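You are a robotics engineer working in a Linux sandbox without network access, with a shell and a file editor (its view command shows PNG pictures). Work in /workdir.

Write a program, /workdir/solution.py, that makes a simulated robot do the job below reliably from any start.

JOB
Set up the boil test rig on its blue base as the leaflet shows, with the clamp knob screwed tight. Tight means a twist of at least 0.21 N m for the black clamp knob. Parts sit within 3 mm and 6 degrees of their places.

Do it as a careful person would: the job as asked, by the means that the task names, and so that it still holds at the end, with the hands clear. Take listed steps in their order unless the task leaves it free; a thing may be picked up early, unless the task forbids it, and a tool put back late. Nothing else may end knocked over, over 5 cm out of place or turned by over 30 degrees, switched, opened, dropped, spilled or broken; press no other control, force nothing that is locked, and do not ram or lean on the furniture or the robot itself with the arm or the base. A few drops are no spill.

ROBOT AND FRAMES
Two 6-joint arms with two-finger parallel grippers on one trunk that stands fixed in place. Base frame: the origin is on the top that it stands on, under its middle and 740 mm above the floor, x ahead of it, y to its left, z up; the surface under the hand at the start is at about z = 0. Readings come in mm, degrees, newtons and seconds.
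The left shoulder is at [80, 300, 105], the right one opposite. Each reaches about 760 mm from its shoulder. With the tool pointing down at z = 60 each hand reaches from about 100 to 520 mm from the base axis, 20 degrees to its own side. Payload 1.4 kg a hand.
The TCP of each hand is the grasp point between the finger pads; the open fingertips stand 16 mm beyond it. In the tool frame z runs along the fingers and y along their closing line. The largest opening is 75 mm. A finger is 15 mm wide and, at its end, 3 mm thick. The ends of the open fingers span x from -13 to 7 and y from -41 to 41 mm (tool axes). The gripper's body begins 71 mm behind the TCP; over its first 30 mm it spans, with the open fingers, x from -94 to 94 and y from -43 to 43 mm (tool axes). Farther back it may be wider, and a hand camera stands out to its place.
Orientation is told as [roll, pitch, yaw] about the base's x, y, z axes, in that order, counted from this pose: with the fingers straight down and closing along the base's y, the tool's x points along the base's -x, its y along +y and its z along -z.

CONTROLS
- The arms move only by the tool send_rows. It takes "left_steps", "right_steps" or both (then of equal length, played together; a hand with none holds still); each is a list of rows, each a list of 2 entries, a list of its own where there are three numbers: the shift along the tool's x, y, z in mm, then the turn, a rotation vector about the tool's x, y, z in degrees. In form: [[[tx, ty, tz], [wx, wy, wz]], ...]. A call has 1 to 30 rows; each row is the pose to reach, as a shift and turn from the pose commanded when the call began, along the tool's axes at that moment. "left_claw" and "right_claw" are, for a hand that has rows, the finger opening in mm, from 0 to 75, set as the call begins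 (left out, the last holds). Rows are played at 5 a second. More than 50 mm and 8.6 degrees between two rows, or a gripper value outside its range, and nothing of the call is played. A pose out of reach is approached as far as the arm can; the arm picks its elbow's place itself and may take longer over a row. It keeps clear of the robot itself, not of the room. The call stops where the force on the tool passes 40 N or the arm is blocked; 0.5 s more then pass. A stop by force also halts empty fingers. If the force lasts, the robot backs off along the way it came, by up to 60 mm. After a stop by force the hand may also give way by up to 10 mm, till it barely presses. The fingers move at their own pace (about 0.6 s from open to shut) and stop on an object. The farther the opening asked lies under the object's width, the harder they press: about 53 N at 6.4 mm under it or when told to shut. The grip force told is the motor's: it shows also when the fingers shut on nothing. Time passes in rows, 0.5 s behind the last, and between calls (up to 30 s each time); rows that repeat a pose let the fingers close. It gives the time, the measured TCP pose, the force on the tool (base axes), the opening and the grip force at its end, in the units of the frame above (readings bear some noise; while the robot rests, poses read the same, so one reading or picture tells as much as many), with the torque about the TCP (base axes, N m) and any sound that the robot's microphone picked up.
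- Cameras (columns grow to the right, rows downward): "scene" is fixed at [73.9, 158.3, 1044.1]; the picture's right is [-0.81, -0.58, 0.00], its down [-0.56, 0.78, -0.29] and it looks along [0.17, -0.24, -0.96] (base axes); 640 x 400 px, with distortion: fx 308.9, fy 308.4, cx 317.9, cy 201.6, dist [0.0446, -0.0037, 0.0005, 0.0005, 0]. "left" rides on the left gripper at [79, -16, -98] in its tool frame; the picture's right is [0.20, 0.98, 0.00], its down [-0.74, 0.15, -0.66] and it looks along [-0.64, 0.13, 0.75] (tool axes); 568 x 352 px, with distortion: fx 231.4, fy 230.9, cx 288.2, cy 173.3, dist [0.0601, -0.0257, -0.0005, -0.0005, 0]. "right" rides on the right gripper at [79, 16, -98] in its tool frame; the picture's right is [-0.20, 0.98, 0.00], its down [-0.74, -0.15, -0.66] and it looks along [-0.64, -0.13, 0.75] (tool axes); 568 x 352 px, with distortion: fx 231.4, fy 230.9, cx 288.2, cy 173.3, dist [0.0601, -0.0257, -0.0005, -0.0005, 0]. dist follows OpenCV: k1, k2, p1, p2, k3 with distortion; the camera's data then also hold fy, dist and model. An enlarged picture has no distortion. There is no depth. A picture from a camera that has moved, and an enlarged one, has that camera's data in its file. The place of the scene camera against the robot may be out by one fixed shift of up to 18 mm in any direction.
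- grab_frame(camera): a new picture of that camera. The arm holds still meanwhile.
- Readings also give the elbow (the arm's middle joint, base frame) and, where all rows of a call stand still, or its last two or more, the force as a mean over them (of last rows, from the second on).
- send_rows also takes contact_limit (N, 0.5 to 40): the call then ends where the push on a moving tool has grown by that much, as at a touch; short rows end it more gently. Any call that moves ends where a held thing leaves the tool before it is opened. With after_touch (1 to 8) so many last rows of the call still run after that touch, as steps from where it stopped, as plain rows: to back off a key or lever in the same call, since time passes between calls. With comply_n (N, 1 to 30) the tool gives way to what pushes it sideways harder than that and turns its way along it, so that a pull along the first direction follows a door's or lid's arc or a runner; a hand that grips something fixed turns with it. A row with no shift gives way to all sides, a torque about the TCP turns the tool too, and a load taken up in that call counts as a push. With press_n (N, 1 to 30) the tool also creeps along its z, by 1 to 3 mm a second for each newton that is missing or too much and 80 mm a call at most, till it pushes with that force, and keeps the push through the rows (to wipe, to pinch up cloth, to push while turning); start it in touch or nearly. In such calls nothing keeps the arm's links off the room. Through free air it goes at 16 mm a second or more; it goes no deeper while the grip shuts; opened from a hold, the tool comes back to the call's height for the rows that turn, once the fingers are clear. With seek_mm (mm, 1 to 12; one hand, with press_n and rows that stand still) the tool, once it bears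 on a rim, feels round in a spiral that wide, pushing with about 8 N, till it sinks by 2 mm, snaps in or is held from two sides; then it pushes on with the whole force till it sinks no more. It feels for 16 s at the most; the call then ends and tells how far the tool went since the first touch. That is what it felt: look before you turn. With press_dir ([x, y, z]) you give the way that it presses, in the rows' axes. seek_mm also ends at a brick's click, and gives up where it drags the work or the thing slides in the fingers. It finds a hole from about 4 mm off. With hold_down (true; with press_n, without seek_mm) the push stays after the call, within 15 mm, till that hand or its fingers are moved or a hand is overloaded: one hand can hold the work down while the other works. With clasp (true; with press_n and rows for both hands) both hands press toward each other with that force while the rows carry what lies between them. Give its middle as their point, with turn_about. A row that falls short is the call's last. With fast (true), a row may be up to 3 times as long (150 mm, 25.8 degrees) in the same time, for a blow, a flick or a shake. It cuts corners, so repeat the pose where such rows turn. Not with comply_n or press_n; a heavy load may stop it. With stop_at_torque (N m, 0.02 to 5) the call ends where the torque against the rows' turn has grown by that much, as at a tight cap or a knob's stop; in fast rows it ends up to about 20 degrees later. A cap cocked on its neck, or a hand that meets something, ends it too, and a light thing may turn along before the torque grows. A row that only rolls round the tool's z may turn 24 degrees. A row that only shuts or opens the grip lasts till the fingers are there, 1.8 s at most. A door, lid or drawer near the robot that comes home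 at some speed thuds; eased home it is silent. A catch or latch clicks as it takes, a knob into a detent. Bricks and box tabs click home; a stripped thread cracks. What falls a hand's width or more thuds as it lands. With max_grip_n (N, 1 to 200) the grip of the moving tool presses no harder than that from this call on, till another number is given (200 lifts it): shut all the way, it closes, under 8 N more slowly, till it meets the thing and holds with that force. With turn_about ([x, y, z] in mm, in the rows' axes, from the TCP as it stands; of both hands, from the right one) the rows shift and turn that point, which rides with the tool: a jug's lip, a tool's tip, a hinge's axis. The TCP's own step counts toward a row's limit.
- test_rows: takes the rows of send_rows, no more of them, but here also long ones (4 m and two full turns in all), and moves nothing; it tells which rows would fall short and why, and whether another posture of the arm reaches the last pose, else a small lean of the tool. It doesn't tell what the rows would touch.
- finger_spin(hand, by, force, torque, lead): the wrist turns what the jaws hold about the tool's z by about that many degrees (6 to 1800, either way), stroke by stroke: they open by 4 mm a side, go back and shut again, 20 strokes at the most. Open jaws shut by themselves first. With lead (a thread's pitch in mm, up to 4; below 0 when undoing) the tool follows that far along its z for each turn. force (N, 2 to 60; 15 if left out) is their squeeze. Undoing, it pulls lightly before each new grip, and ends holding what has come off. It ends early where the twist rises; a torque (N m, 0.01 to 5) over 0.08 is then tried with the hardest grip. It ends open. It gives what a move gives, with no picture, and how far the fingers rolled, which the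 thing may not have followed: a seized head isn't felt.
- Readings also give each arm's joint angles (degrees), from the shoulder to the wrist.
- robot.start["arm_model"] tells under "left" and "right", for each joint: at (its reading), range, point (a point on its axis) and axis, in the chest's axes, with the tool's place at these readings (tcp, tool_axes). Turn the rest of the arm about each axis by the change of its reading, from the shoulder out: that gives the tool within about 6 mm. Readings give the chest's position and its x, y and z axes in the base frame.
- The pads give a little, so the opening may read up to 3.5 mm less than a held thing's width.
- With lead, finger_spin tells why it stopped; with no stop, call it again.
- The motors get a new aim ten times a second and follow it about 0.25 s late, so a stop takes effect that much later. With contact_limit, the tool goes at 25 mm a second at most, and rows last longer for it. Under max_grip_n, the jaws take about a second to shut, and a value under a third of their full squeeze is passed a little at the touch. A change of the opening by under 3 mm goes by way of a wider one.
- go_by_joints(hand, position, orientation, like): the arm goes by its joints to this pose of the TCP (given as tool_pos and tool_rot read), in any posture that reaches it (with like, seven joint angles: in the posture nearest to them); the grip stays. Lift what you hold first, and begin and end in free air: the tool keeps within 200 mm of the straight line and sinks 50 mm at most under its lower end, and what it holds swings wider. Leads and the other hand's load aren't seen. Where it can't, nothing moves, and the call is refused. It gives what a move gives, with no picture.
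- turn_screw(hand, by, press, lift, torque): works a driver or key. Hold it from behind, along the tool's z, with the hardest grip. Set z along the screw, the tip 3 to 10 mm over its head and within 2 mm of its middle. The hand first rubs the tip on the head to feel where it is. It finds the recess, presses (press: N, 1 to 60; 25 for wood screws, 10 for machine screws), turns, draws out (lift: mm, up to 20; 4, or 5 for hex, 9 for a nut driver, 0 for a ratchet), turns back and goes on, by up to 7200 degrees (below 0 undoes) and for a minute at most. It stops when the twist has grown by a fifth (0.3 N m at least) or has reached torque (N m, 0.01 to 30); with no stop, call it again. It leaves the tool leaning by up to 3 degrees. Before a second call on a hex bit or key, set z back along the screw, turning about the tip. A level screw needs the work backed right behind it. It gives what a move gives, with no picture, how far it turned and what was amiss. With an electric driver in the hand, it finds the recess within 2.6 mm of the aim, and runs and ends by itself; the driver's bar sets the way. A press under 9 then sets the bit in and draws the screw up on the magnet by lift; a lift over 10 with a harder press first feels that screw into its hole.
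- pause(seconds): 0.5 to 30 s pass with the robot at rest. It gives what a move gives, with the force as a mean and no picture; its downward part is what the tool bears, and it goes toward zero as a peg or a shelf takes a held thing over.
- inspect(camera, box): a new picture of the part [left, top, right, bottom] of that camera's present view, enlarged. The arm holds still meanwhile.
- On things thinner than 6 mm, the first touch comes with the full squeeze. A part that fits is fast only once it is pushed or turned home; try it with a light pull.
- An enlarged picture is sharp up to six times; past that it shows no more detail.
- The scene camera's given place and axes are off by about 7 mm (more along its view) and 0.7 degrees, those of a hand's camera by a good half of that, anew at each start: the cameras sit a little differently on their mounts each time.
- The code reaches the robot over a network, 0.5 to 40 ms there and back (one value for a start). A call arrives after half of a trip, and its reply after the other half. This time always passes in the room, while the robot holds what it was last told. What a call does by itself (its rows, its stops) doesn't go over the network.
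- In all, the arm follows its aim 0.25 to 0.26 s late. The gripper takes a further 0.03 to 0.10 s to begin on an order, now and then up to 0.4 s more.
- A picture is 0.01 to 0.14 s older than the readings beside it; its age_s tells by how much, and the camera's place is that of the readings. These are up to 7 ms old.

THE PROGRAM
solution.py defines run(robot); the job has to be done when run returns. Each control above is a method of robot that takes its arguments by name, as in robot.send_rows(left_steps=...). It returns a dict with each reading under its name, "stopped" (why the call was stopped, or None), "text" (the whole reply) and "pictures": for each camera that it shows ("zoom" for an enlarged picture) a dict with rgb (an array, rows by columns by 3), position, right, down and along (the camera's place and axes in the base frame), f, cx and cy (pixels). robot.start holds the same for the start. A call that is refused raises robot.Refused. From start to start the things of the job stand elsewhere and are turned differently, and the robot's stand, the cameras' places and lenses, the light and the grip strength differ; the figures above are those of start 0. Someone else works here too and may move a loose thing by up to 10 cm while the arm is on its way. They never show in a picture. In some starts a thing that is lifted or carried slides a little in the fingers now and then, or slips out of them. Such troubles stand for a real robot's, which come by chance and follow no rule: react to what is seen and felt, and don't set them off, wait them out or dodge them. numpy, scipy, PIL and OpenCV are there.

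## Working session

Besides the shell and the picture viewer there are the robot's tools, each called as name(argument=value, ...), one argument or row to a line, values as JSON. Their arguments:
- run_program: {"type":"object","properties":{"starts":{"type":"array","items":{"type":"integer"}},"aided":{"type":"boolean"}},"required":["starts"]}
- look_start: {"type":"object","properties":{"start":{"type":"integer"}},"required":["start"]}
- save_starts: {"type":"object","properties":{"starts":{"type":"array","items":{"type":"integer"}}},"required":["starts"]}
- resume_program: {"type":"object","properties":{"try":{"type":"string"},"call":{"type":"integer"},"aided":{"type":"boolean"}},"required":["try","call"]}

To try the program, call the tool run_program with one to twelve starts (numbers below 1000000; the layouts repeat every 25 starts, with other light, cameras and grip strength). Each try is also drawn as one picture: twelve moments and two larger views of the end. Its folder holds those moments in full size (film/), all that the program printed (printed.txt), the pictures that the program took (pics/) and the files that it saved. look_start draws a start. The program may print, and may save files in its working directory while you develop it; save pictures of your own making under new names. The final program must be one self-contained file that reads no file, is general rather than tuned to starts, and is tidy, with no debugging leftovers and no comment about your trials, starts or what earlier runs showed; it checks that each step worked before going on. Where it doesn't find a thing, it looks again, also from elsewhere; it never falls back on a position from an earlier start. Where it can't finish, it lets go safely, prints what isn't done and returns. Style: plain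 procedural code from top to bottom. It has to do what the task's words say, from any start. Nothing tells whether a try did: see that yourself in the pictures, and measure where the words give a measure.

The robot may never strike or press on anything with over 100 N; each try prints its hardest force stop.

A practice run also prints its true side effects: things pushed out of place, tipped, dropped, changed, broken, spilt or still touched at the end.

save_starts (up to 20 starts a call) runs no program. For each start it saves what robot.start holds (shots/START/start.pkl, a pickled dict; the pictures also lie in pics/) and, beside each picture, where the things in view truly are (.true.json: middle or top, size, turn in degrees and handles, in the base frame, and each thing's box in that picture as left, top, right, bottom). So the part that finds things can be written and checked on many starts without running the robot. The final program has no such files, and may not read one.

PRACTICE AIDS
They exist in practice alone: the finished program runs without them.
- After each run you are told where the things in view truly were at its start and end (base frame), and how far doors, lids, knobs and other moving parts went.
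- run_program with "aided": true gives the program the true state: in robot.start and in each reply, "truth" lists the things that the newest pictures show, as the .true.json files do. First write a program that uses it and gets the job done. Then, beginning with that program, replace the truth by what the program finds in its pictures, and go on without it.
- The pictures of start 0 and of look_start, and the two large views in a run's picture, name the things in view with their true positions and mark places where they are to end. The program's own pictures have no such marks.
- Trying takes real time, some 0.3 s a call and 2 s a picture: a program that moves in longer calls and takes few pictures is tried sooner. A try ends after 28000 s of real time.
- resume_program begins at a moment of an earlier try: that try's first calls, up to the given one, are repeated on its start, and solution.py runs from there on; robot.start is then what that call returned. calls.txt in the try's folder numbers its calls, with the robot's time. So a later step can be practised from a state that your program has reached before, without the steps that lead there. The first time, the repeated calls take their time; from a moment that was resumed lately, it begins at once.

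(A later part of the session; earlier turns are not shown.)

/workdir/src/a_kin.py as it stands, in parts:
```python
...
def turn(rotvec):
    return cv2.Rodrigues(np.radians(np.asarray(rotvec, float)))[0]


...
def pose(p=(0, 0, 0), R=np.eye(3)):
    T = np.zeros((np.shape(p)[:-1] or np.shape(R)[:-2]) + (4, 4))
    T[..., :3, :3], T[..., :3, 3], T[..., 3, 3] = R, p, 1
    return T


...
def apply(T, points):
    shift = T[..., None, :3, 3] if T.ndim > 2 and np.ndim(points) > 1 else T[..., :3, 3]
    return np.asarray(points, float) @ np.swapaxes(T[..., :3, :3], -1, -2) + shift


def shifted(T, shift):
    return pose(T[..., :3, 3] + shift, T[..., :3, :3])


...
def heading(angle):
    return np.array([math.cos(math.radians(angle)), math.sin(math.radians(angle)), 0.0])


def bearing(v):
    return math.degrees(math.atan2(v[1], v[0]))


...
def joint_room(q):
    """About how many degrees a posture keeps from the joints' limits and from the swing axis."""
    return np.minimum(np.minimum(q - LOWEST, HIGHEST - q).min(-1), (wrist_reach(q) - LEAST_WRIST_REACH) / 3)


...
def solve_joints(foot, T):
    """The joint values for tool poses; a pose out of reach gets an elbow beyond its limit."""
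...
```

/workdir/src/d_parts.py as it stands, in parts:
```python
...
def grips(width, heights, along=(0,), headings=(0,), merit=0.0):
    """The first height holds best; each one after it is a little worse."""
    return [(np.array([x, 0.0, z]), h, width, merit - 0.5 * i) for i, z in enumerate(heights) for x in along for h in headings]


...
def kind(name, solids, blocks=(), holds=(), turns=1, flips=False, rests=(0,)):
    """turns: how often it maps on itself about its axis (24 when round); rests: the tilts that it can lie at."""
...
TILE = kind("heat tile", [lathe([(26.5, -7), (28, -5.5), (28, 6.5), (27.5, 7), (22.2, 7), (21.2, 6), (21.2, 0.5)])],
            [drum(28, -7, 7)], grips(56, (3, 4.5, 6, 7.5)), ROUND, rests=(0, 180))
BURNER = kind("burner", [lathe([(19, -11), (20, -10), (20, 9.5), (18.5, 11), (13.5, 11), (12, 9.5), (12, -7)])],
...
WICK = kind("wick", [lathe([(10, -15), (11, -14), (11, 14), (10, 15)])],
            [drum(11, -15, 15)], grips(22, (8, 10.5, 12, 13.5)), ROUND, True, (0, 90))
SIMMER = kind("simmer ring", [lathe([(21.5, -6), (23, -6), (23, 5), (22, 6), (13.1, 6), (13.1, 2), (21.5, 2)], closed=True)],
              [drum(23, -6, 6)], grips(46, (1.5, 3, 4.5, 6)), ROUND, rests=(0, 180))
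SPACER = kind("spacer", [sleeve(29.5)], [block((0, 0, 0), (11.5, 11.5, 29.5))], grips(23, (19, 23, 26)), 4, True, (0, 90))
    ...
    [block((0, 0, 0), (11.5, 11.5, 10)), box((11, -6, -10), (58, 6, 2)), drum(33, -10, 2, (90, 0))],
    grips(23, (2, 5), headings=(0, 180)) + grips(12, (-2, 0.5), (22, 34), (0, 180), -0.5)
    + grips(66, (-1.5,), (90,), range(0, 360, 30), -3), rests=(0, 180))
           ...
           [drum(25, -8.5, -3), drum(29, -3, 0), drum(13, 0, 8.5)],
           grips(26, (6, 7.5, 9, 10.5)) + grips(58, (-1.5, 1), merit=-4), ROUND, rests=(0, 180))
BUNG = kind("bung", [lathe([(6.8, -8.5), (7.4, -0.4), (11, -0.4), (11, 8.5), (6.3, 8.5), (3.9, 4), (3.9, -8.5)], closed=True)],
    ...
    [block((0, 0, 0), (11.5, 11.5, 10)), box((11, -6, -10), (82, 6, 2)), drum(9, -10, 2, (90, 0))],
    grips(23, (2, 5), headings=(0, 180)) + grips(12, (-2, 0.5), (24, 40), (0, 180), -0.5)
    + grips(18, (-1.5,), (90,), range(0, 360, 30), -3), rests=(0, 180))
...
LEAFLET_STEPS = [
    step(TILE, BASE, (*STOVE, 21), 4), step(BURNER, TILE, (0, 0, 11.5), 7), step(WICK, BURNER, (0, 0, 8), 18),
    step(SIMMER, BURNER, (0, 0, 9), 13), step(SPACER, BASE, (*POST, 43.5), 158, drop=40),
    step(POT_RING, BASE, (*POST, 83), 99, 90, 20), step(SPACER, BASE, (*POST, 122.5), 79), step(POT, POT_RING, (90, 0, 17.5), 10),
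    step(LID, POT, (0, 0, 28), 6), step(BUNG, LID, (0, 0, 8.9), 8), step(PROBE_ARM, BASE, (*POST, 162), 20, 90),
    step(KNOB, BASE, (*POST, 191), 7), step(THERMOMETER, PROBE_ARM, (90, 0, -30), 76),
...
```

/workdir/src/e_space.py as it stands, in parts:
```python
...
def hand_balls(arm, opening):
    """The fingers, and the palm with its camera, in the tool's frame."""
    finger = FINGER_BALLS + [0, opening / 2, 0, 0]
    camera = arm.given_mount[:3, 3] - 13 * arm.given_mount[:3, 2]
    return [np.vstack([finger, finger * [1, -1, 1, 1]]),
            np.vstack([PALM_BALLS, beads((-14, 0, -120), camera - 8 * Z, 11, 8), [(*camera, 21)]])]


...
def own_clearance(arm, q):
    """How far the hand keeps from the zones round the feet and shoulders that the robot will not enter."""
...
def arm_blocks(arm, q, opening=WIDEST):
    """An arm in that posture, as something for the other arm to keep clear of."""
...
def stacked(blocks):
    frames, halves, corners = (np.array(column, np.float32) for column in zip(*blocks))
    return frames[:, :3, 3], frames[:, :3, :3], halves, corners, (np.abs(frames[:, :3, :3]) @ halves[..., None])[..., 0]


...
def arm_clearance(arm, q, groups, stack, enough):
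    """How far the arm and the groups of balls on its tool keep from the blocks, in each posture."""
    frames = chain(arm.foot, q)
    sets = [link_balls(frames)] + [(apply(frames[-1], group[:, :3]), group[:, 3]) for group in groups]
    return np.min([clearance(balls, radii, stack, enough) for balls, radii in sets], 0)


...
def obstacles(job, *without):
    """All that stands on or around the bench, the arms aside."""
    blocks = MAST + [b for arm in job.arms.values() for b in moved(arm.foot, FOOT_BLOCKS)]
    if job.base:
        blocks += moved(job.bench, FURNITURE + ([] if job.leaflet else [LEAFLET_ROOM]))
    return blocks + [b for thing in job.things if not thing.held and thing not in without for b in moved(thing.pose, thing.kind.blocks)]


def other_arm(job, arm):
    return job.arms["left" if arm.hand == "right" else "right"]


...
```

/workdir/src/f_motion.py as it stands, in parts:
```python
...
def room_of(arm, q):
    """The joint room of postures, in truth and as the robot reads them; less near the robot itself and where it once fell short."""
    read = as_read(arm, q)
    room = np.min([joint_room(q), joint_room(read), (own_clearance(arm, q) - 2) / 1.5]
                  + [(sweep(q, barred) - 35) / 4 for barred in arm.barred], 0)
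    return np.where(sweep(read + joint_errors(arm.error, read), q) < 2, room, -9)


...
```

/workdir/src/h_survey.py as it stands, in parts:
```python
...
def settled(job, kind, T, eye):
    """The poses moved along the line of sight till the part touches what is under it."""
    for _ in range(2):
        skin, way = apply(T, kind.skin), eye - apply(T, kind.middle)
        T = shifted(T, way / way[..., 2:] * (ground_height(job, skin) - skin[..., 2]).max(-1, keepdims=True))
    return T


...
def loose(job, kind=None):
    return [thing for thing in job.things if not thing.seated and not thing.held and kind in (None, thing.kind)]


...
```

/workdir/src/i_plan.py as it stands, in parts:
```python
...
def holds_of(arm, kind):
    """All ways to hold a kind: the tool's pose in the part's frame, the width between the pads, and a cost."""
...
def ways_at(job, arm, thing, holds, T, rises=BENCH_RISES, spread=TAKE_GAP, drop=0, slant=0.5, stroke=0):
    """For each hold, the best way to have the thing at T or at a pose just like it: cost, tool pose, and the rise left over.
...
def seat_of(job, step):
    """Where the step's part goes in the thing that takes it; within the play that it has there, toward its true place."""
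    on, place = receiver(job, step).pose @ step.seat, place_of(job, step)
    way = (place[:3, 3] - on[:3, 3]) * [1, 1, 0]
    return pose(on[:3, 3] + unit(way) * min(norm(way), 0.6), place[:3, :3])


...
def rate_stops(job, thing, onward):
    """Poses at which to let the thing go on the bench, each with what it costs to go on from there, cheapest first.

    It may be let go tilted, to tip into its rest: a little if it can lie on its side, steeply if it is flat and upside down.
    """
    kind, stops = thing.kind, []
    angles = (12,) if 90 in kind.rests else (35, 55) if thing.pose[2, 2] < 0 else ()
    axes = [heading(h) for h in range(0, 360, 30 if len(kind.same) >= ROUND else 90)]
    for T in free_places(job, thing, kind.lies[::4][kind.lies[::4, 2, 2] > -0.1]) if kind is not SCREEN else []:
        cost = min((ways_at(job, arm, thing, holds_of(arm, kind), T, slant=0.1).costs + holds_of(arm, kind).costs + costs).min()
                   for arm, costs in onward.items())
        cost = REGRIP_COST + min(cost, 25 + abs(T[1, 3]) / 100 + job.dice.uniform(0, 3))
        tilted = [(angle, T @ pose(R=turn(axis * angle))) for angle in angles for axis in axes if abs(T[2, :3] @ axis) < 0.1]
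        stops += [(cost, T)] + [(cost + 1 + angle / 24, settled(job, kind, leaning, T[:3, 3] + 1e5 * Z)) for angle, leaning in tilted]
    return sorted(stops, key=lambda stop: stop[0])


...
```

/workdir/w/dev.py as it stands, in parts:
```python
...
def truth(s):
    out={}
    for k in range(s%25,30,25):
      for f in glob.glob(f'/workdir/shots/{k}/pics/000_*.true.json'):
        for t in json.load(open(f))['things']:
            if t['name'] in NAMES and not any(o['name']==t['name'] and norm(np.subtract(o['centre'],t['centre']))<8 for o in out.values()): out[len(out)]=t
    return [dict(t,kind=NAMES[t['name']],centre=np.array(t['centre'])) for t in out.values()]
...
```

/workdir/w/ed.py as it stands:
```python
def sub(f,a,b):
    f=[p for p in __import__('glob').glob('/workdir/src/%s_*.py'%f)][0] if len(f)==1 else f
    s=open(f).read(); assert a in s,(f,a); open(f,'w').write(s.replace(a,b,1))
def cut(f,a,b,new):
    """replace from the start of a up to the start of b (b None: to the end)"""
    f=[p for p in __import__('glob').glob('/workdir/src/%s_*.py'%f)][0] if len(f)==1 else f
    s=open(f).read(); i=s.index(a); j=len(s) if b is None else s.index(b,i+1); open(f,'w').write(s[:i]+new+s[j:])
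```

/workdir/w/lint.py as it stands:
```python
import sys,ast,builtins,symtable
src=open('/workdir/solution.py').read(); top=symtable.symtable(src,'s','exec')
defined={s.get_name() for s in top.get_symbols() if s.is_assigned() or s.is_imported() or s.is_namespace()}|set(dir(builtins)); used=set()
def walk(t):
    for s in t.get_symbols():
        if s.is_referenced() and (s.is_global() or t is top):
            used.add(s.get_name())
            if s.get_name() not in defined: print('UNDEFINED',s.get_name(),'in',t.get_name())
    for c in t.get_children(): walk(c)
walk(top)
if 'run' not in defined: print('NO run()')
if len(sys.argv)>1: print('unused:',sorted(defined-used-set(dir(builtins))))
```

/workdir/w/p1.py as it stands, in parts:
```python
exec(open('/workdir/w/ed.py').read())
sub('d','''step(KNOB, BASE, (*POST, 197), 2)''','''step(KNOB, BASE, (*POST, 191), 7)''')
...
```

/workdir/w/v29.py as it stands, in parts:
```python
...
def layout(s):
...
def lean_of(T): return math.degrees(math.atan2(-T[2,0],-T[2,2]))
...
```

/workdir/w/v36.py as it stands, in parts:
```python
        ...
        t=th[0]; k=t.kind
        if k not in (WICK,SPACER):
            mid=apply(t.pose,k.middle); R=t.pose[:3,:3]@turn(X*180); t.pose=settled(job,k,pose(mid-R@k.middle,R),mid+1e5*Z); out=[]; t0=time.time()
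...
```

```bash
cd /workdir/w; python - <<'E'
exec(open('/workdir/w/ed.py').read())
sub('i','''    angles = (12,) if 90 in kind.rests else (35, 55) if thing.pose[2, 2] < 0 else ()
''','''    tips = [(12, 0)] if 90 in kind.rests else [(40, 0), (58, 0), (58, 18), (58, 36)] if thing.pose[2, 2] < 0 else []
''')
sub('i','''        tilted = [(angle, T @ pose(R=turn(axis * angle))) for angle in angles for axis in axes if abs(T[2, :3] @ axis) < 0.1]
        stops += [(cost, T)] + [(cost + 1 + angle / 24, settled(job, kind, leaning, T[:3, 3] + 1e5 * Z)) for angle, leaning in tilted]
''','''        stops.append((cost, T))
        for angle, rise in tips:
            tilted = np.array([T @ pose(R=turn(axis * angle)) for axis in axes if abs(T[2, :3] @ axis) < 0.1])
            stops += [(cost + 1 + (angle + 2 * rise) / 24, S) for S in shifted(settled(job, kind, tilted, T[:3, 3] + 1e5 * Z), rise * Z)]
''')
sub('d','grips(56, (3, 4.5, 6, 7.5))','grips(56, (3, 4.5, 6, 7.5)) + grips(56, (-2, -4.5), merit=-4)')
sub('d','grips(46, (1.5, 3, 4.5, 6))','grips(46, (1.5, 3, 4.5, 6)) + grips(46, (-2, -4.5), merit=-4)')
sub('d','grips(58, (-1.5, 1), merit=-4)','grips(58, (-1.5, 1, -4), merit=-4)')
sub('d','''grips(23, (2, 5), headings=(0, 180)) + grips(12, (-2, 0.5), (22, 34)''','''grips(23, (2, 5, -3), headings=(0, 180)) + grips(12, (-2, 0.5), (22, 34)''')
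sub('d','''grips(23, (2, 5), headings=(0, 180)) + grips(12, (-2, 0.5), (24, 40)''','''grips(23, (2, 5, -3), headings=(0, 180)) + grips(12, (-2, 0.5), (24, 40)''')
sub('/workdir/w/v36.py','if k not in (WICK,SPACER):','if 90 not in k.rests:')
E
timeout 560 python v36.py 0 3 4;  cat v29.txt | tail -n +8 | cut -c1-330; python - <<'E'
exec(open('dev.py').read())
print([(t['kind'],t['centre'],t['tilt']) for t in truth(1)])
E
```

```text
0 heat tile NONE (7s)
0 simmer ring NONE (8s)
0 pot ring NONE (4s)
0 lid NONE (4s)
0 probe arm r-30/21 -> lean 92 tilt 58 l45/2 (5s)
3 heat tile NONE (6s)
3 simmer ring NONE (8s)
3 pot ring r-38/19 -> lean 84 tilt 58 l45/4 (7s)
3 lid NONE (4s)
3 probe arm r45/15 -> lean -77 tilt 58 r45/1 (6s)
4 heat tile NONE (7s)
4 simmer ring NONE (7s)
4 pot ring r45/22 -> lean -77 tilt 58 l38/3 (5s)
4 lid NONE (5s)
4 probe arm r45/28 -> lean -77 tilt 58 l38/1 (6s)
7 [314  80] heat  l23/3|burne l23/2|wick l23/3|simme l23/1|space r60/3v20|pot r l23/12 V(4s)|space r45/1|pot l22/0|lid l23/3|bung r30/3|probe r23/5 V(6s)|knob r38/1|therm r-30/3|draft l-23/3|draft r60/3
8 [314  80] heat  l23/3|burne l-7/2|wick ?|simme l30/1|space r60/3v20|pot r l45/2|space r45/1|pot l23/0|lid l23/3|bung r30/3|probe l38/1|knob r38/1|therm r8/6 V(4s)|draft l-23/3|draft r60/2
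9 [314 180] heat  l-0/3|burne l-0/2|wick l23/3|simme l23/1|space l60/3v20|pot r l45/4|space l53/1|pot l23/0|lid l23/3|bung l23/3|probe r23/5 V(5s)|knob l-15/2|therm l-30/2|draft l38/2|draft l7/4
10 [314  80] heat  l23/3|burne l23/2|wick l15/3|simme l23/1|space r68/3|pot r r23/6 V(3s)|space r-0/3|pot l23/0|lid l23/3|bung r30/3|probe r-15/8 V(4s)|knob l30/0|therm r0/5|draft l-23/3|draft r60/3
11 [314 130] heat  l23/3|burne l-15/3|wick l23/3|simme l23/1|space r-23/2v8|pot r r23/6 V(6s)|space l53/1|pot ?|lid l23/3|bung r38/3|probe l38/1|knob l30/0|therm r-38/2|draft l38/2|draft l7/4
12 [ 314 -120] heat  l23/3|burne l22/2|wick l23/3|simme l23/1|space l60/3v20|pot r r-0/12 V(3s)|space r38/8|pot l30/0|lid r23/3|bung r30/3|probe r38/7 V(4s)|knob r38/1|therm r-24/2|draft l38/1|draft l38/1
13 [ 314 -120] heat  r23/3|burne l23/2|wick l23/3|simme l23/1|space l60/3v20|pot r r23/6 V(2s)|space r38/1|pot l30/0|lid r23/3|bung r22/3|probe r45/4|knob r30/0|therm r-38/2|draft l38/1|draft r53/1
14 [ 314 -120] heat  l23/3|burne l23/2|wick l30/3|simme l23/1|space r-30/6v12|pot r r23/6 V(3s)|space r38/1|pot l30/0|lid l30/3|bung r15/3|probe r45/4|knob r30/0|therm r-15/3|draft l38/1|draft r53/1
[('heat tile', array([ 138., -171.,    7.]), 0), ('burner', array([187., -70.,  18.]), 25), ('wick', array([296., 297.,  15.]), 0), ('simmer ring', array([188.,  55.,  13.]), 20), ('spacer', array([ 163., -264.,   30.]), 0), ('spacer', array([ 381., -357.,   39.]), 0), ('pot ring', array([ 442., -460.,   19.]), 0), ('pot', array([344., 192.,  34.]), 0), ('lid', array([135., 213.,   9.]), 0), ('bung', array([ 408., -296.,   18.]), 0), ('probe arm', array([ 275., -513.,   14.]), 27), ('thermometer', array([ 450., -126.,   30.]), 90), ('draft screen', array([423.,  55.,  54.]), 2), ('draft screen', array([423.,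 180.,  54.]), 2), ('knob', array([ 101., -472.,   11.]), 0)]
```

```bash
cd /workdir/w; cat v29.txt | tail -n +16 | cut -c1-330; cat > t1.py <<'E'
exec(open('v29.py').read().split("if __name__")[0])
job=layout(1)
for st in LEAFLET_STEPS[:4]:
    t=loose(job,st.kind)[0]; t.pose=seat_of(job,st); t.seated=True; job.mounted.append(t)
t=[t for t in loose(job,SPACER) if t.pose[0,3]<200][0]
for arm in job.arms.values():
    H=holds_of(arm,SPACER); w=ways_at(job,arm,t,H,t.pose); print(arm.hand,np.isfinite(w.costs).sum(),arm.home)
    tools=(t.pose@SPACER.same[:,None]@H.tools).reshape(-1,4,4); tools=tools[tools[:,2,2]<0.1]
    q=solve_joints(arm.foot,tools); ok=joint_room(q)>0.5; q=q[ok]; tools=tools[ok]
    other=other_arm(job,arm); f,p=hand_balls(arm,36)
    for T,qq in list(zip(tools,q))[::3]:
        print('  lean %.0f yaw %.0f'%(lean_of(T),bearing(T[:3,1])),qq.round(0),'room %.1f own %.1f'%(room_of(arm,qq[None])[0],own_clearance(arm,qq[None])[0]),'obst %.1f other %.1f'%(arm_clearance(arm,qq[None],[f,p],stacked(obstacles(job,t)),20)[0],arm_clearance(arm,qq[None],[f,p],stacked(arm_blocks(other,other.home,10)),20)[0]))
print(t.pose)
job=layout(4); t=loose(job,TILE)[0]; k=TILE
mid=apply(t.pose,k.middle); R=t.pose[:3,:3]@turn(X*180); t.pose=settled(job,k,pose(mid-R@k.middle,R),mid+1e5*Z)
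for arm in job.arms.values():
    H=holds_of(arm,k); w=ways_at(job,arm,t,H,t.pose); print(arm.hand,[(round(lean_of(T)),round(c,1)) for T,c in zip(w.tools,w.costs) if c<99])
    for rise in (0,20,40,60):
      for ang in (58,70):
        out={}
        for h in range(0,360,30):
          for p in ((230,100,0),(230,-100,0),(400,330,0),(400,-200,0)):
            T=shifted(settled(job,k,pose(p,turn(heading(h)*ang)),np.array(p)+1e5*Z),rise*Z); w=ways_at(job,arm,t,H,T,slant=0.1)
            for T,c in zip(w.tools,w.costs):
                if c<99: out[round(lean_of(T))]=1
        print('   ',rise,ang,min(out),max(out))
E
python t1.py
```

```text
15 [ 314 -120] heat  l23/3|burne l23/2|wick l23/3|simme r23/1|space l60/3v20|pot r r23/6 V(3s)|space r45/1|pot r22/0|lid l30/3|bung r22/3|probe r23/6 V(5s)|knob r38/1|therm r-38/8|draft l38/1|draft l38/1
left 0 [  0. -36.  12.  66.   0.   0.]
  lean 30 yaw 26 [-81.  57. -52.  56.  -8. -15.] room -1.4 own -0.1 obst 4.0 other 12.0
  lean 53 yaw 26 [-83.  35.  -2.   6. -15. -12.] room -1.4 own -0.1 obst 6.6 other 20.0
  lean 75 yaw 26 [-85.  33.  23. -40. -21.  -6.] room -4.3 own -4.5 obst 17.3 other 20.0
  lean 30 yaw 26 [-81.  57. -54.  58.  -8. -15.] room -1.0 own 0.5 obst 4.0 other 10.6
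  lean 53 yaw 26 [-83.  34.  -2.   7. -15. -12.] room -1.2 own 0.2 obst 6.9 other 20.0
  lean 75 yaw 26 [-85.  32.  22. -39. -21.  -6.] room -2.4 own -1.7 obst 18.5 other 20.0
  lean 30 yaw 26 [-81.  58. -55.  59.  -8. -15.] room -0.5 own 1.2 obst 4.0 other 9.7
  lean 53 yaw 26 [-83.  34.  -3.   7. -15. -12.] room -1.0 own 0.6 obst 6.9 other 20.0
  lean 75 yaw 26 [-85.  32.  22. -38. -21.  -6.] room -0.9 own 0.6 obst 19.1 other 20.0
  lean 30 yaw 26 [-81.  56. -41.  47.  -8. -15.] room -1.7 own -0.6 obst 4.0 other 20.0
  lean 53 yaw 26 [-83.  38.   2.  -1. -15. -12.] room -5.4 own -6.1 obst 4.3 other 20.0
  lean 75 yaw 26 [-85.  39.  24. -47. -21.  -6.] room -15.4 own -21.1 obst 11.7 other 20.0
  lean 30 yaw 26 [-81.  56. -40.  46.  -8. -15.] room -1.0 own 0.4 obst 4.0 other 20.0
  lean 53 yaw 26 [-83.  38.   2.  -2. -15. -12.] room -6.4 own -7.6 obst 4.3 other 20.0
  lean 75 yaw 26 [-85.  40.  24. -47. -21.  -6.] room -15.5 own -21.3 obst 7.7 other 20.0
  lean 30 yaw 26 [-81.  56. -40.  45.  -8. -15.] room -0.4 own 1.4 obst 4.0 other 20.0
  lean 53 yaw 26 [-83.  39.   3.  -2. -15. -12.] room -7.4 own -9.2 obst 4.3 other 20.0
  lean 75 yaw 26 [-85.  40.  24. -48. -21.  -6.] room -15.4 own -21.1 obst 4.7 other 20.0
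right 0 [-37.5 -36.   12.   66.    0.    0. ]
  lean -90 yaw -154 [82. 56. 41. 84. 34. -0.] room -15.6 own -21.4 obst -13.5 other 20.0
  lean -68 yaw -154 [ 83.  30.  47.  76.  30. -14.] room -21.9 own -30.8 obst -8.4 other 20.0
  lean -45 yaw -154 [ 79.   4.  52.  73.  25. -28.] room -17.4 own -24.1 obst 18.4 other 20.0
  lean -22 yaw -154 [ 68. -20.  54.  71.  17. -46.] room -6.5 own -7.8 obst 9.5 other 20.0
  lean -0 yaw -154 [ 43. -37.  55.  72.  -0. -73.] room -12.6 own -17.0 obst 4.0 other 20.0
  lean 22 yaw -154 [   6.  -34.   53.   79.  -21. -111.] room -13.2 own -17.8 obst 4.7 other 20.0
  lean -75 yaw -154 [83. 38. 45. 79. 31. -9.] room -20.2 own -28.4 obst -11.1 other 20.0
  lean -53 yaw -154 [ 81.  12.  50.  75.  27. -23.] room -17.0 own -23.5 obst 12.2 other 20.0
  lean -30 yaw -154 [ 73. -13.  53.  73.  20. -39.] room -8.3 own -10.4 obst 11.9 other 20.0
  lean -7 yaw -154 [ 53. -33.  54.  73.   7. -63.] room -10.8 own -14.2 obst 4.7 other 20.0
  lean 15 yaw -154 [ 18. -37.  53.  77. -15. -98.] room -13.0 own -17.5 obst 4.0 other 20.0
  lean -82 yaw -154 [83. 46. 43. 82. 33. -5.] room -16.8 own -23.2 obst -17.3 other 20.0
  lean -60 yaw -154 [ 82.  20.  48.  77.  29. -18.] room -18.1 own -25.1 obst 3.4 other 20.0
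  lean -38 yaw -154 [ 76.  -6.  52.  74.  23. -33.] room -12.5 own -16.8 obst 15.0 other 20.0
  lean -15 yaw -154 [ 61. -28.  53.  73.  12. -54.] room -9.4 own -12.1 obst 6.9 other 20.0
  lean 7 yaw -154 [ 31. -38.  53.  75.  -7. -85.] room -12.4 own -16.6 obst 4.8 other 20.0
  lean -90 yaw -64 [-143.   61.   68.   51.  -11.    0.] room -33.5 own -48.3 obst -46.0 other 20.0
  lean -68 yaw -64 [-144.   20.   77.   61.   -9.    4.] room -33.9 own -48.9 obst -60.1 other 20.0
  lean -82 yaw -64 [-144.   47.   72.   53.  -10.    1.] room -33.0 own -47.4 obst -55.2 other 20.0
  lean -60 yaw -64 [-143.    2.   78.   70.   -9.    5.] room -37.5 own -54.2 obst -63.0 other 20.0
  lean -75 yaw -64 [-144.   32.   75.   58.  -10.    3.] room -36.3 own -52.5 obst -60.9 other 20.0
  lean -82 yaw 26 [-35.  49.  37.  85. -29.   4.] room 1.5 own 21.9 obst 0.4 other 20.0
  lean -60 yaw 26 [-34.  25.  43.  78. -26.  16.] room 8.9 own 16.5 obst 20.0 other 20.0
  lean -38 yaw 26 [-29.   1.  48.  73. -20.  29.] room 3.2 own 6.8 obst 20.0 other 20.0
  lean -15 yaw 26 [-17. -22.  52.  71. -11.  46.] room -2.4 own -1.7 obst 13.0 other 20.0
  lean 7 yaw 26 [  8. -38.  54.  71.   7.  72.] room -9.1 own -11.6 obst 4.6 other 20.0
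  lean 30 yaw 26 [ 45. -33.  53.  80.  28. 111.] room -11.7 own -15.5 obst 4.0 other 20.0
  lean -68 yaw 26 [-35.  32.  41.  81. -27.  12.] room 5.8 own 17.4 obst 20.0 other 20.0
  lean -45 yaw 26 [-31.   8.  46.  76. -22.  24.] room 4.1 own 8.1 obst 20.0 other 20.0
  lean -22 yaw 26 [-22. -15.  50.  72. -15.  39.] room -1.6 own -0.5 obst 16.9 other 20.0
  lean -0 yaw 26 [ -2. -34.  53.  72.  -0.  62.] room -7.5 own -9.3 obst 6.8 other 20.0
  lean 22 yaw 26 [ 33. -37.  53.  77.  22.  97.] room -10.9 own -14.3 obst 4.6 other 20.0
  lean -75 yaw 26 [-35.  40.  39.  84. -28.   8.] room 2.9 own 18.6 obst 14.3 other 20.0
  lean -53 yaw 26 [-33.  16.  44.  78. -24.  20.] room 5.2 own 9.8 obst 20.0 other 20.0
  lean -30 yaw 26 [-26.  -8.  49.  74. -18.  34.] room -0.5 own 1.3 obst 20.0 other 20.0
  lean -7 yaw 26 [-11. -29.  51.  72.  -6.  53.] room -5.5 own -6.3 obst 10.1 other 20.0
  lean 15 yaw 26 [ 20. -39.  52.  75.  15.  84.] room -10.3 own -13.5 obst 4.0 other 20.0
  lean -53 yaw 116 [23. 29. 27. 86.  2. -2.] room -0.0 own 14.5 obst -40.7 other 20.0
  lean -30 yaw 116 [23.  7. 36. 77.  2. -3.] room 5.5 own 10.3 obst -36.0 other 20.0
  lean -7 yaw 116 [ 22. -17.  46.  68.   1.  -4.] room -7.7 own -9.6 obst -0.8 other 20.0
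  lean 15 yaw 116 [ 19. -44.  56.  63.  -2.  -7.] room -31.3 own -45.0 obst -29.3 other 20.0
  lean -45 yaw 116 [23. 22. 30. 84.  2. -2.] room 2.5 own 12.0 obst -37.6 other 20.0
  lean -22 yaw 116 [23. -1. 39. 75.  1. -3.] room 1.5 own 4.2 obst -40.7 other 20.0
  lean -0 yaw 116 [ 21. -26.  49.  67.  -0.  -5.] room -13.9 own -18.8 obst 0.8 other 20.0
  lean 22 yaw 116 [ 17. -54.  58.  63.  -3.  -8.] room -37.2 own -53.8 obst -40.9 other 20.0
  lean -30 yaw 116 [23.  6. 35. 78.  2. -3.] room 5.8 own 10.7 obst -36.0 other 20.0
  lean -7 yaw 116 [ 22. -17.  45.  70.   1.  -4.] room -5.8 own -6.7 obst 2.3 other 20.0
  lean 15 yaw 116 [ 19. -44.  55.  65.  -2.  -7.] room -28.0 own -40.0 obst -22.3 other 20.0
  lean 8 yaw -154 [ 31. -37.  62.  64.  -7. -85.] room -12.1 own -16.2 obst 4.8 other 20.0
  lean -90 yaw -154 [82. 65. 36. 79. 34. -0.] room -5.2 own -5.8 obst -20.7 other 20.0
  lean -68 yaw -154 [ 83.  39.  46.  68.  30. -14.] room -15.4 own -21.0 obst -16.6 other 20.0
  lean -45 yaw -154 [ 79.  12.  55.  62.  25. -28.] room -20.5 own -28.8 obst -7.8 other 20.0
  lean -22 yaw -154 [ 68. -15.  61.  60.  17. -46.] room -18.4 own -25.6 obst 9.5 other 20.0
  lean 0 yaw -154 [ 43. -35.  63.  61.  -0. -73.] room -10.2 own -13.2 obst 4.0 other 20.0
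  lean 23 yaw -154 [   6.  -31.   61.   68.  -21. -111.] room -14.4 own -19.6 obst 4.7 other 20.0
  lean -75 yaw -154 [83. 49. 43. 70. 31. -9.] room -12.1 own -16.1 obst -16.8 other 20.0
  lean -52 yaw -154 [ 81.  22.  52.  62.  27. -23.] room -14.8 own -20.3 obst -10.6 other 20.0
  lean -30 yaw -154 [ 73.  -6.  60.  59.  20. -39.] room -20.0 own -27.9 obst 3.3 other 20.0
  lean -7 yaw -154 [ 53. -30.  63.  60.   7. -63.] room -15.9 own -21.8 obst 4.7 other 20.0
  lean -82 yaw -154 [83. 58. 39. 74. 33. -5.] room -6.5 own -7.7 obst -21.0 other 20.0
  lean -60 yaw -154 [ 82.  32.  49.  64.  29. -18.] room -15.4 own -21.1 obst -12.1 other 20.0
  lean -38 yaw -154 [ 76.   4.  58.  58.  23. -33.] room -21.3 own -29.9 obst -5.1 other 20.0
  lean -15 yaw -154 [ 61. -23.  63.  58.  12. -54.] room -19.5 own -27.3 obst 6.9 other 20.0
  lean -75 yaw -64 [-144.   51.   71.   43.  -10.    3.] room -26.8 own -38.2 obst -43.1 other 20.0
  lean -90 yaw -64 [-143.   74.   61.   45.  -11.    0.] room -25.1 own -35.6 obst -34.4 other 20.0
  lean -68 yaw -64 [-144.   39.   75.   43.   -9.    4.] room -29.5 own -42.2 obst -43.6 other 20.0
  lean -82 yaw -64 [-144.   65.   65.   42.  -10.    1.] room -25.9 own -36.8 obst -38.5 other 20.0
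  lean -60 yaw -64 [-143.   26.   79.   45.   -9.    5.] room -30.7 own -44.1 obst -52.5 other 20.0
  lean 15 yaw 26 [ 20. -37.  62.  64.  15.  84.] room -9.8 own -12.6 obst 4.0 other 20.0
  lean -90 yaw 26 [-34.  65.  31.  84. -30.   0.] room -9.0 own 26.3 obst -6.4 other 20.0
  lean -68 yaw 26 [-35.  42.  41.  72. -27.  12.] room 14.4 own 26.5 obst 11.9 other 20.0
  lean -45 yaw 26 [-31.  16.  50.  64. -22.  24.] room 15.4 own 25.0 obst 20.0 other 20.0
  lean -22 yaw 26 [-22. -10.  57.  60. -15.  39.] room 3.9 own 7.9 obst 16.9 other 20.0
  lean 0 yaw 26 [ -2. -32.  62.  59.   0.  62.] room -6.7 own -8.0 obst 6.8 other 20.0
  lean 23 yaw 26 [ 33. -35.  63.  65.  22.  97.] room -10.2 own -13.3 obst 4.6 other 20.0
  lean -82 yaw 26 [-35.  58.  34.  79. -29.   4.] room 7.6 own 27.9 obst -7.4 other 20.0
  lean -60 yaw 26 [-34.  34.  44.  69. -26.  16.] room 17.6 own 28.5 obst 20.0 other 20.0
  lean -38 yaw 26 [-29.   8.  53.  61. -20.  29.] room 13.6 own 22.4 obst 20.0 other 20.0
  lean -15 yaw 26 [-17. -18.  60.  59. -11.  46.] room 0.2 own 2.3 obst 13.0 other 20.0
  lean 30 yaw 26 [ 45. -30.  63.  67.  28. 111.] room -11.7 own -15.6 obst 4.0 other 20.0
  lean -75 yaw 26 [-35.  51.  37.  75. -28.   8.] room 12.0 own 29.4 obst -4.5 other 20.0
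  lean -52 yaw 26 [-33.  26.  47.  65. -24.  20.] room 17.2 own 27.9 obst 20.0 other 20.0
  lean -30 yaw 26 [-26.  -0.  56.  59. -18.  34.] room 10.2 own 17.2 obst 20.0 other 20.0
  lean 0 yaw 116 [ 21. -23.  57.  56.  -0.  -5.] room -29.5 own -42.2 obst -41.2 other 20.0
  lean 23 yaw 116 [ 17. -55.  68.  55.  -3.  -8.] room -28.2 own -40.3 obst -53.7 other 20.0
  lean -52 yaw 116 [23. 35. 28. 79.  2. -2.] room 7.4 own 24.3 obst -40.7 other 20.0
  lean -30 yaw 116 [23. 12. 40. 67.  2. -3.] room 6.5 own 11.8 obst -36.0 other 20.0
  lean -7 yaw 116 [ 22. -13.  53.  58.   1.  -4.] room -18.8 own -26.3 obst -31.2 other 20.0
  lean 15 yaw 116 [ 19. -43.  66.  53.  -2.  -7.] room -37.9 own -54.9 obst -54.2 other 20.0
  lean -60 yaw 116 [23. 43. 25. 82.  2. -1.] room 4.1 own 26.0 obst -40.2 other 20.0
  lean -38 yaw 116 [23. 21. 36. 70.  2. -2.] room 11.0 own 18.5 obst -37.4 other 20.0
  lean -15 yaw 116 [22. -4. 49. 60.  1. -4.] room -9.6 own -12.3 obst -29.1 other 20.0
  lean -68 yaw 116 [23. 51. 21. 85.  2. -1.] room 0.4 own 28.6 obst -39.5 other 20.0
  lean -45 yaw 116 [23. 29. 33. 73.  2. -2.] room 12.9 own 24.9 obst -37.6 other 20.0
  lean -22 yaw 116 [23.  5. 45. 62.  1. -3.] room -2.1 own -1.2 obst -40.7 other 20.0
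[[  -0.44   -0.9     0.    163.  ]
 [   0.9    -0.44    0.   -264.  ]
 [   0.      0.      1.     29.5 ]
 [   0.      0.      0.      1.  ]]
left [(0, np.float64(0.4)), (8, np.float64(0.5)), (15, np.float64(0.5)), (23, np.float64(0.6)), (30, np.float64(0.8)), (38, np.float64(1.0)), (45, np.float64(1.6)), (-7, np.float64(1.8)), (0, np.float64(0.4)), (8, np.float64(0.2)), (15, np.float64(0.1)), (23, np.float64(0.0)), (30, np.float64(0.1)), (38, np.float64(0.3)), (45, np.float64(0.8)), (-15, np.float64(4.5)), (-7, np.float64(0.9))]
    0 58 -54 62
    0 70 -50 58
    20 58 -62 70
    20 70 -62 65
    40 58 -70 77
    40 70 -72 72
    60 58 -77 84
    60 70 -80 85
right [(30, np.float64(1.4)), (38, np.float64(1.0)), (45, np.float64(1.6)), (30, np.float64(2.0)), (38, np.float64(0.3)), (45, np.float64(0.4))]
    0 58 -50 62
    0 70 -50 58
    20 58 -62 70
    20 70 -58 65
    40 58 -70 77
    40 70 -65 72
    60 58 -77 84
    60 70 -80 88
```

```bash
cd /workdir; ls; wc -l src/*; cat mk.sh; cat exp/e12.py
```

```text
exp
mk.sh
pics
runs
shots
solution.py
src
start0
w
   191 src/a_kin.py
    96 src/b_mesh.py
   172 src/c_fit.py
   136 src/d_parts.py
   167 src/e_space.py
   192 src/f_motion.py
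   270 src/g_view.py
   207 src/h_survey.py
   171 src/i_plan.py
   595 src/j_hand.py
  2197 total
#!/bin/bash
cat "$@" > /workdir/solution.py; python /workdir/w/lint.py
def run2(robot):
    job=new_job(robot)
    try:
        get_ready(job)
        print(job.reading['time'],job.base.pose[:2,3],len(loose(job)))
        for i,st in enumerate(LEAFLET_STEPS):
            checkpoint(job,i); mount(job,st)
        print('ALL DONE')
    except Trouble as t: print('GAVE UP',t)
    withdraw(job)
    keep('end',state=state(job))
```

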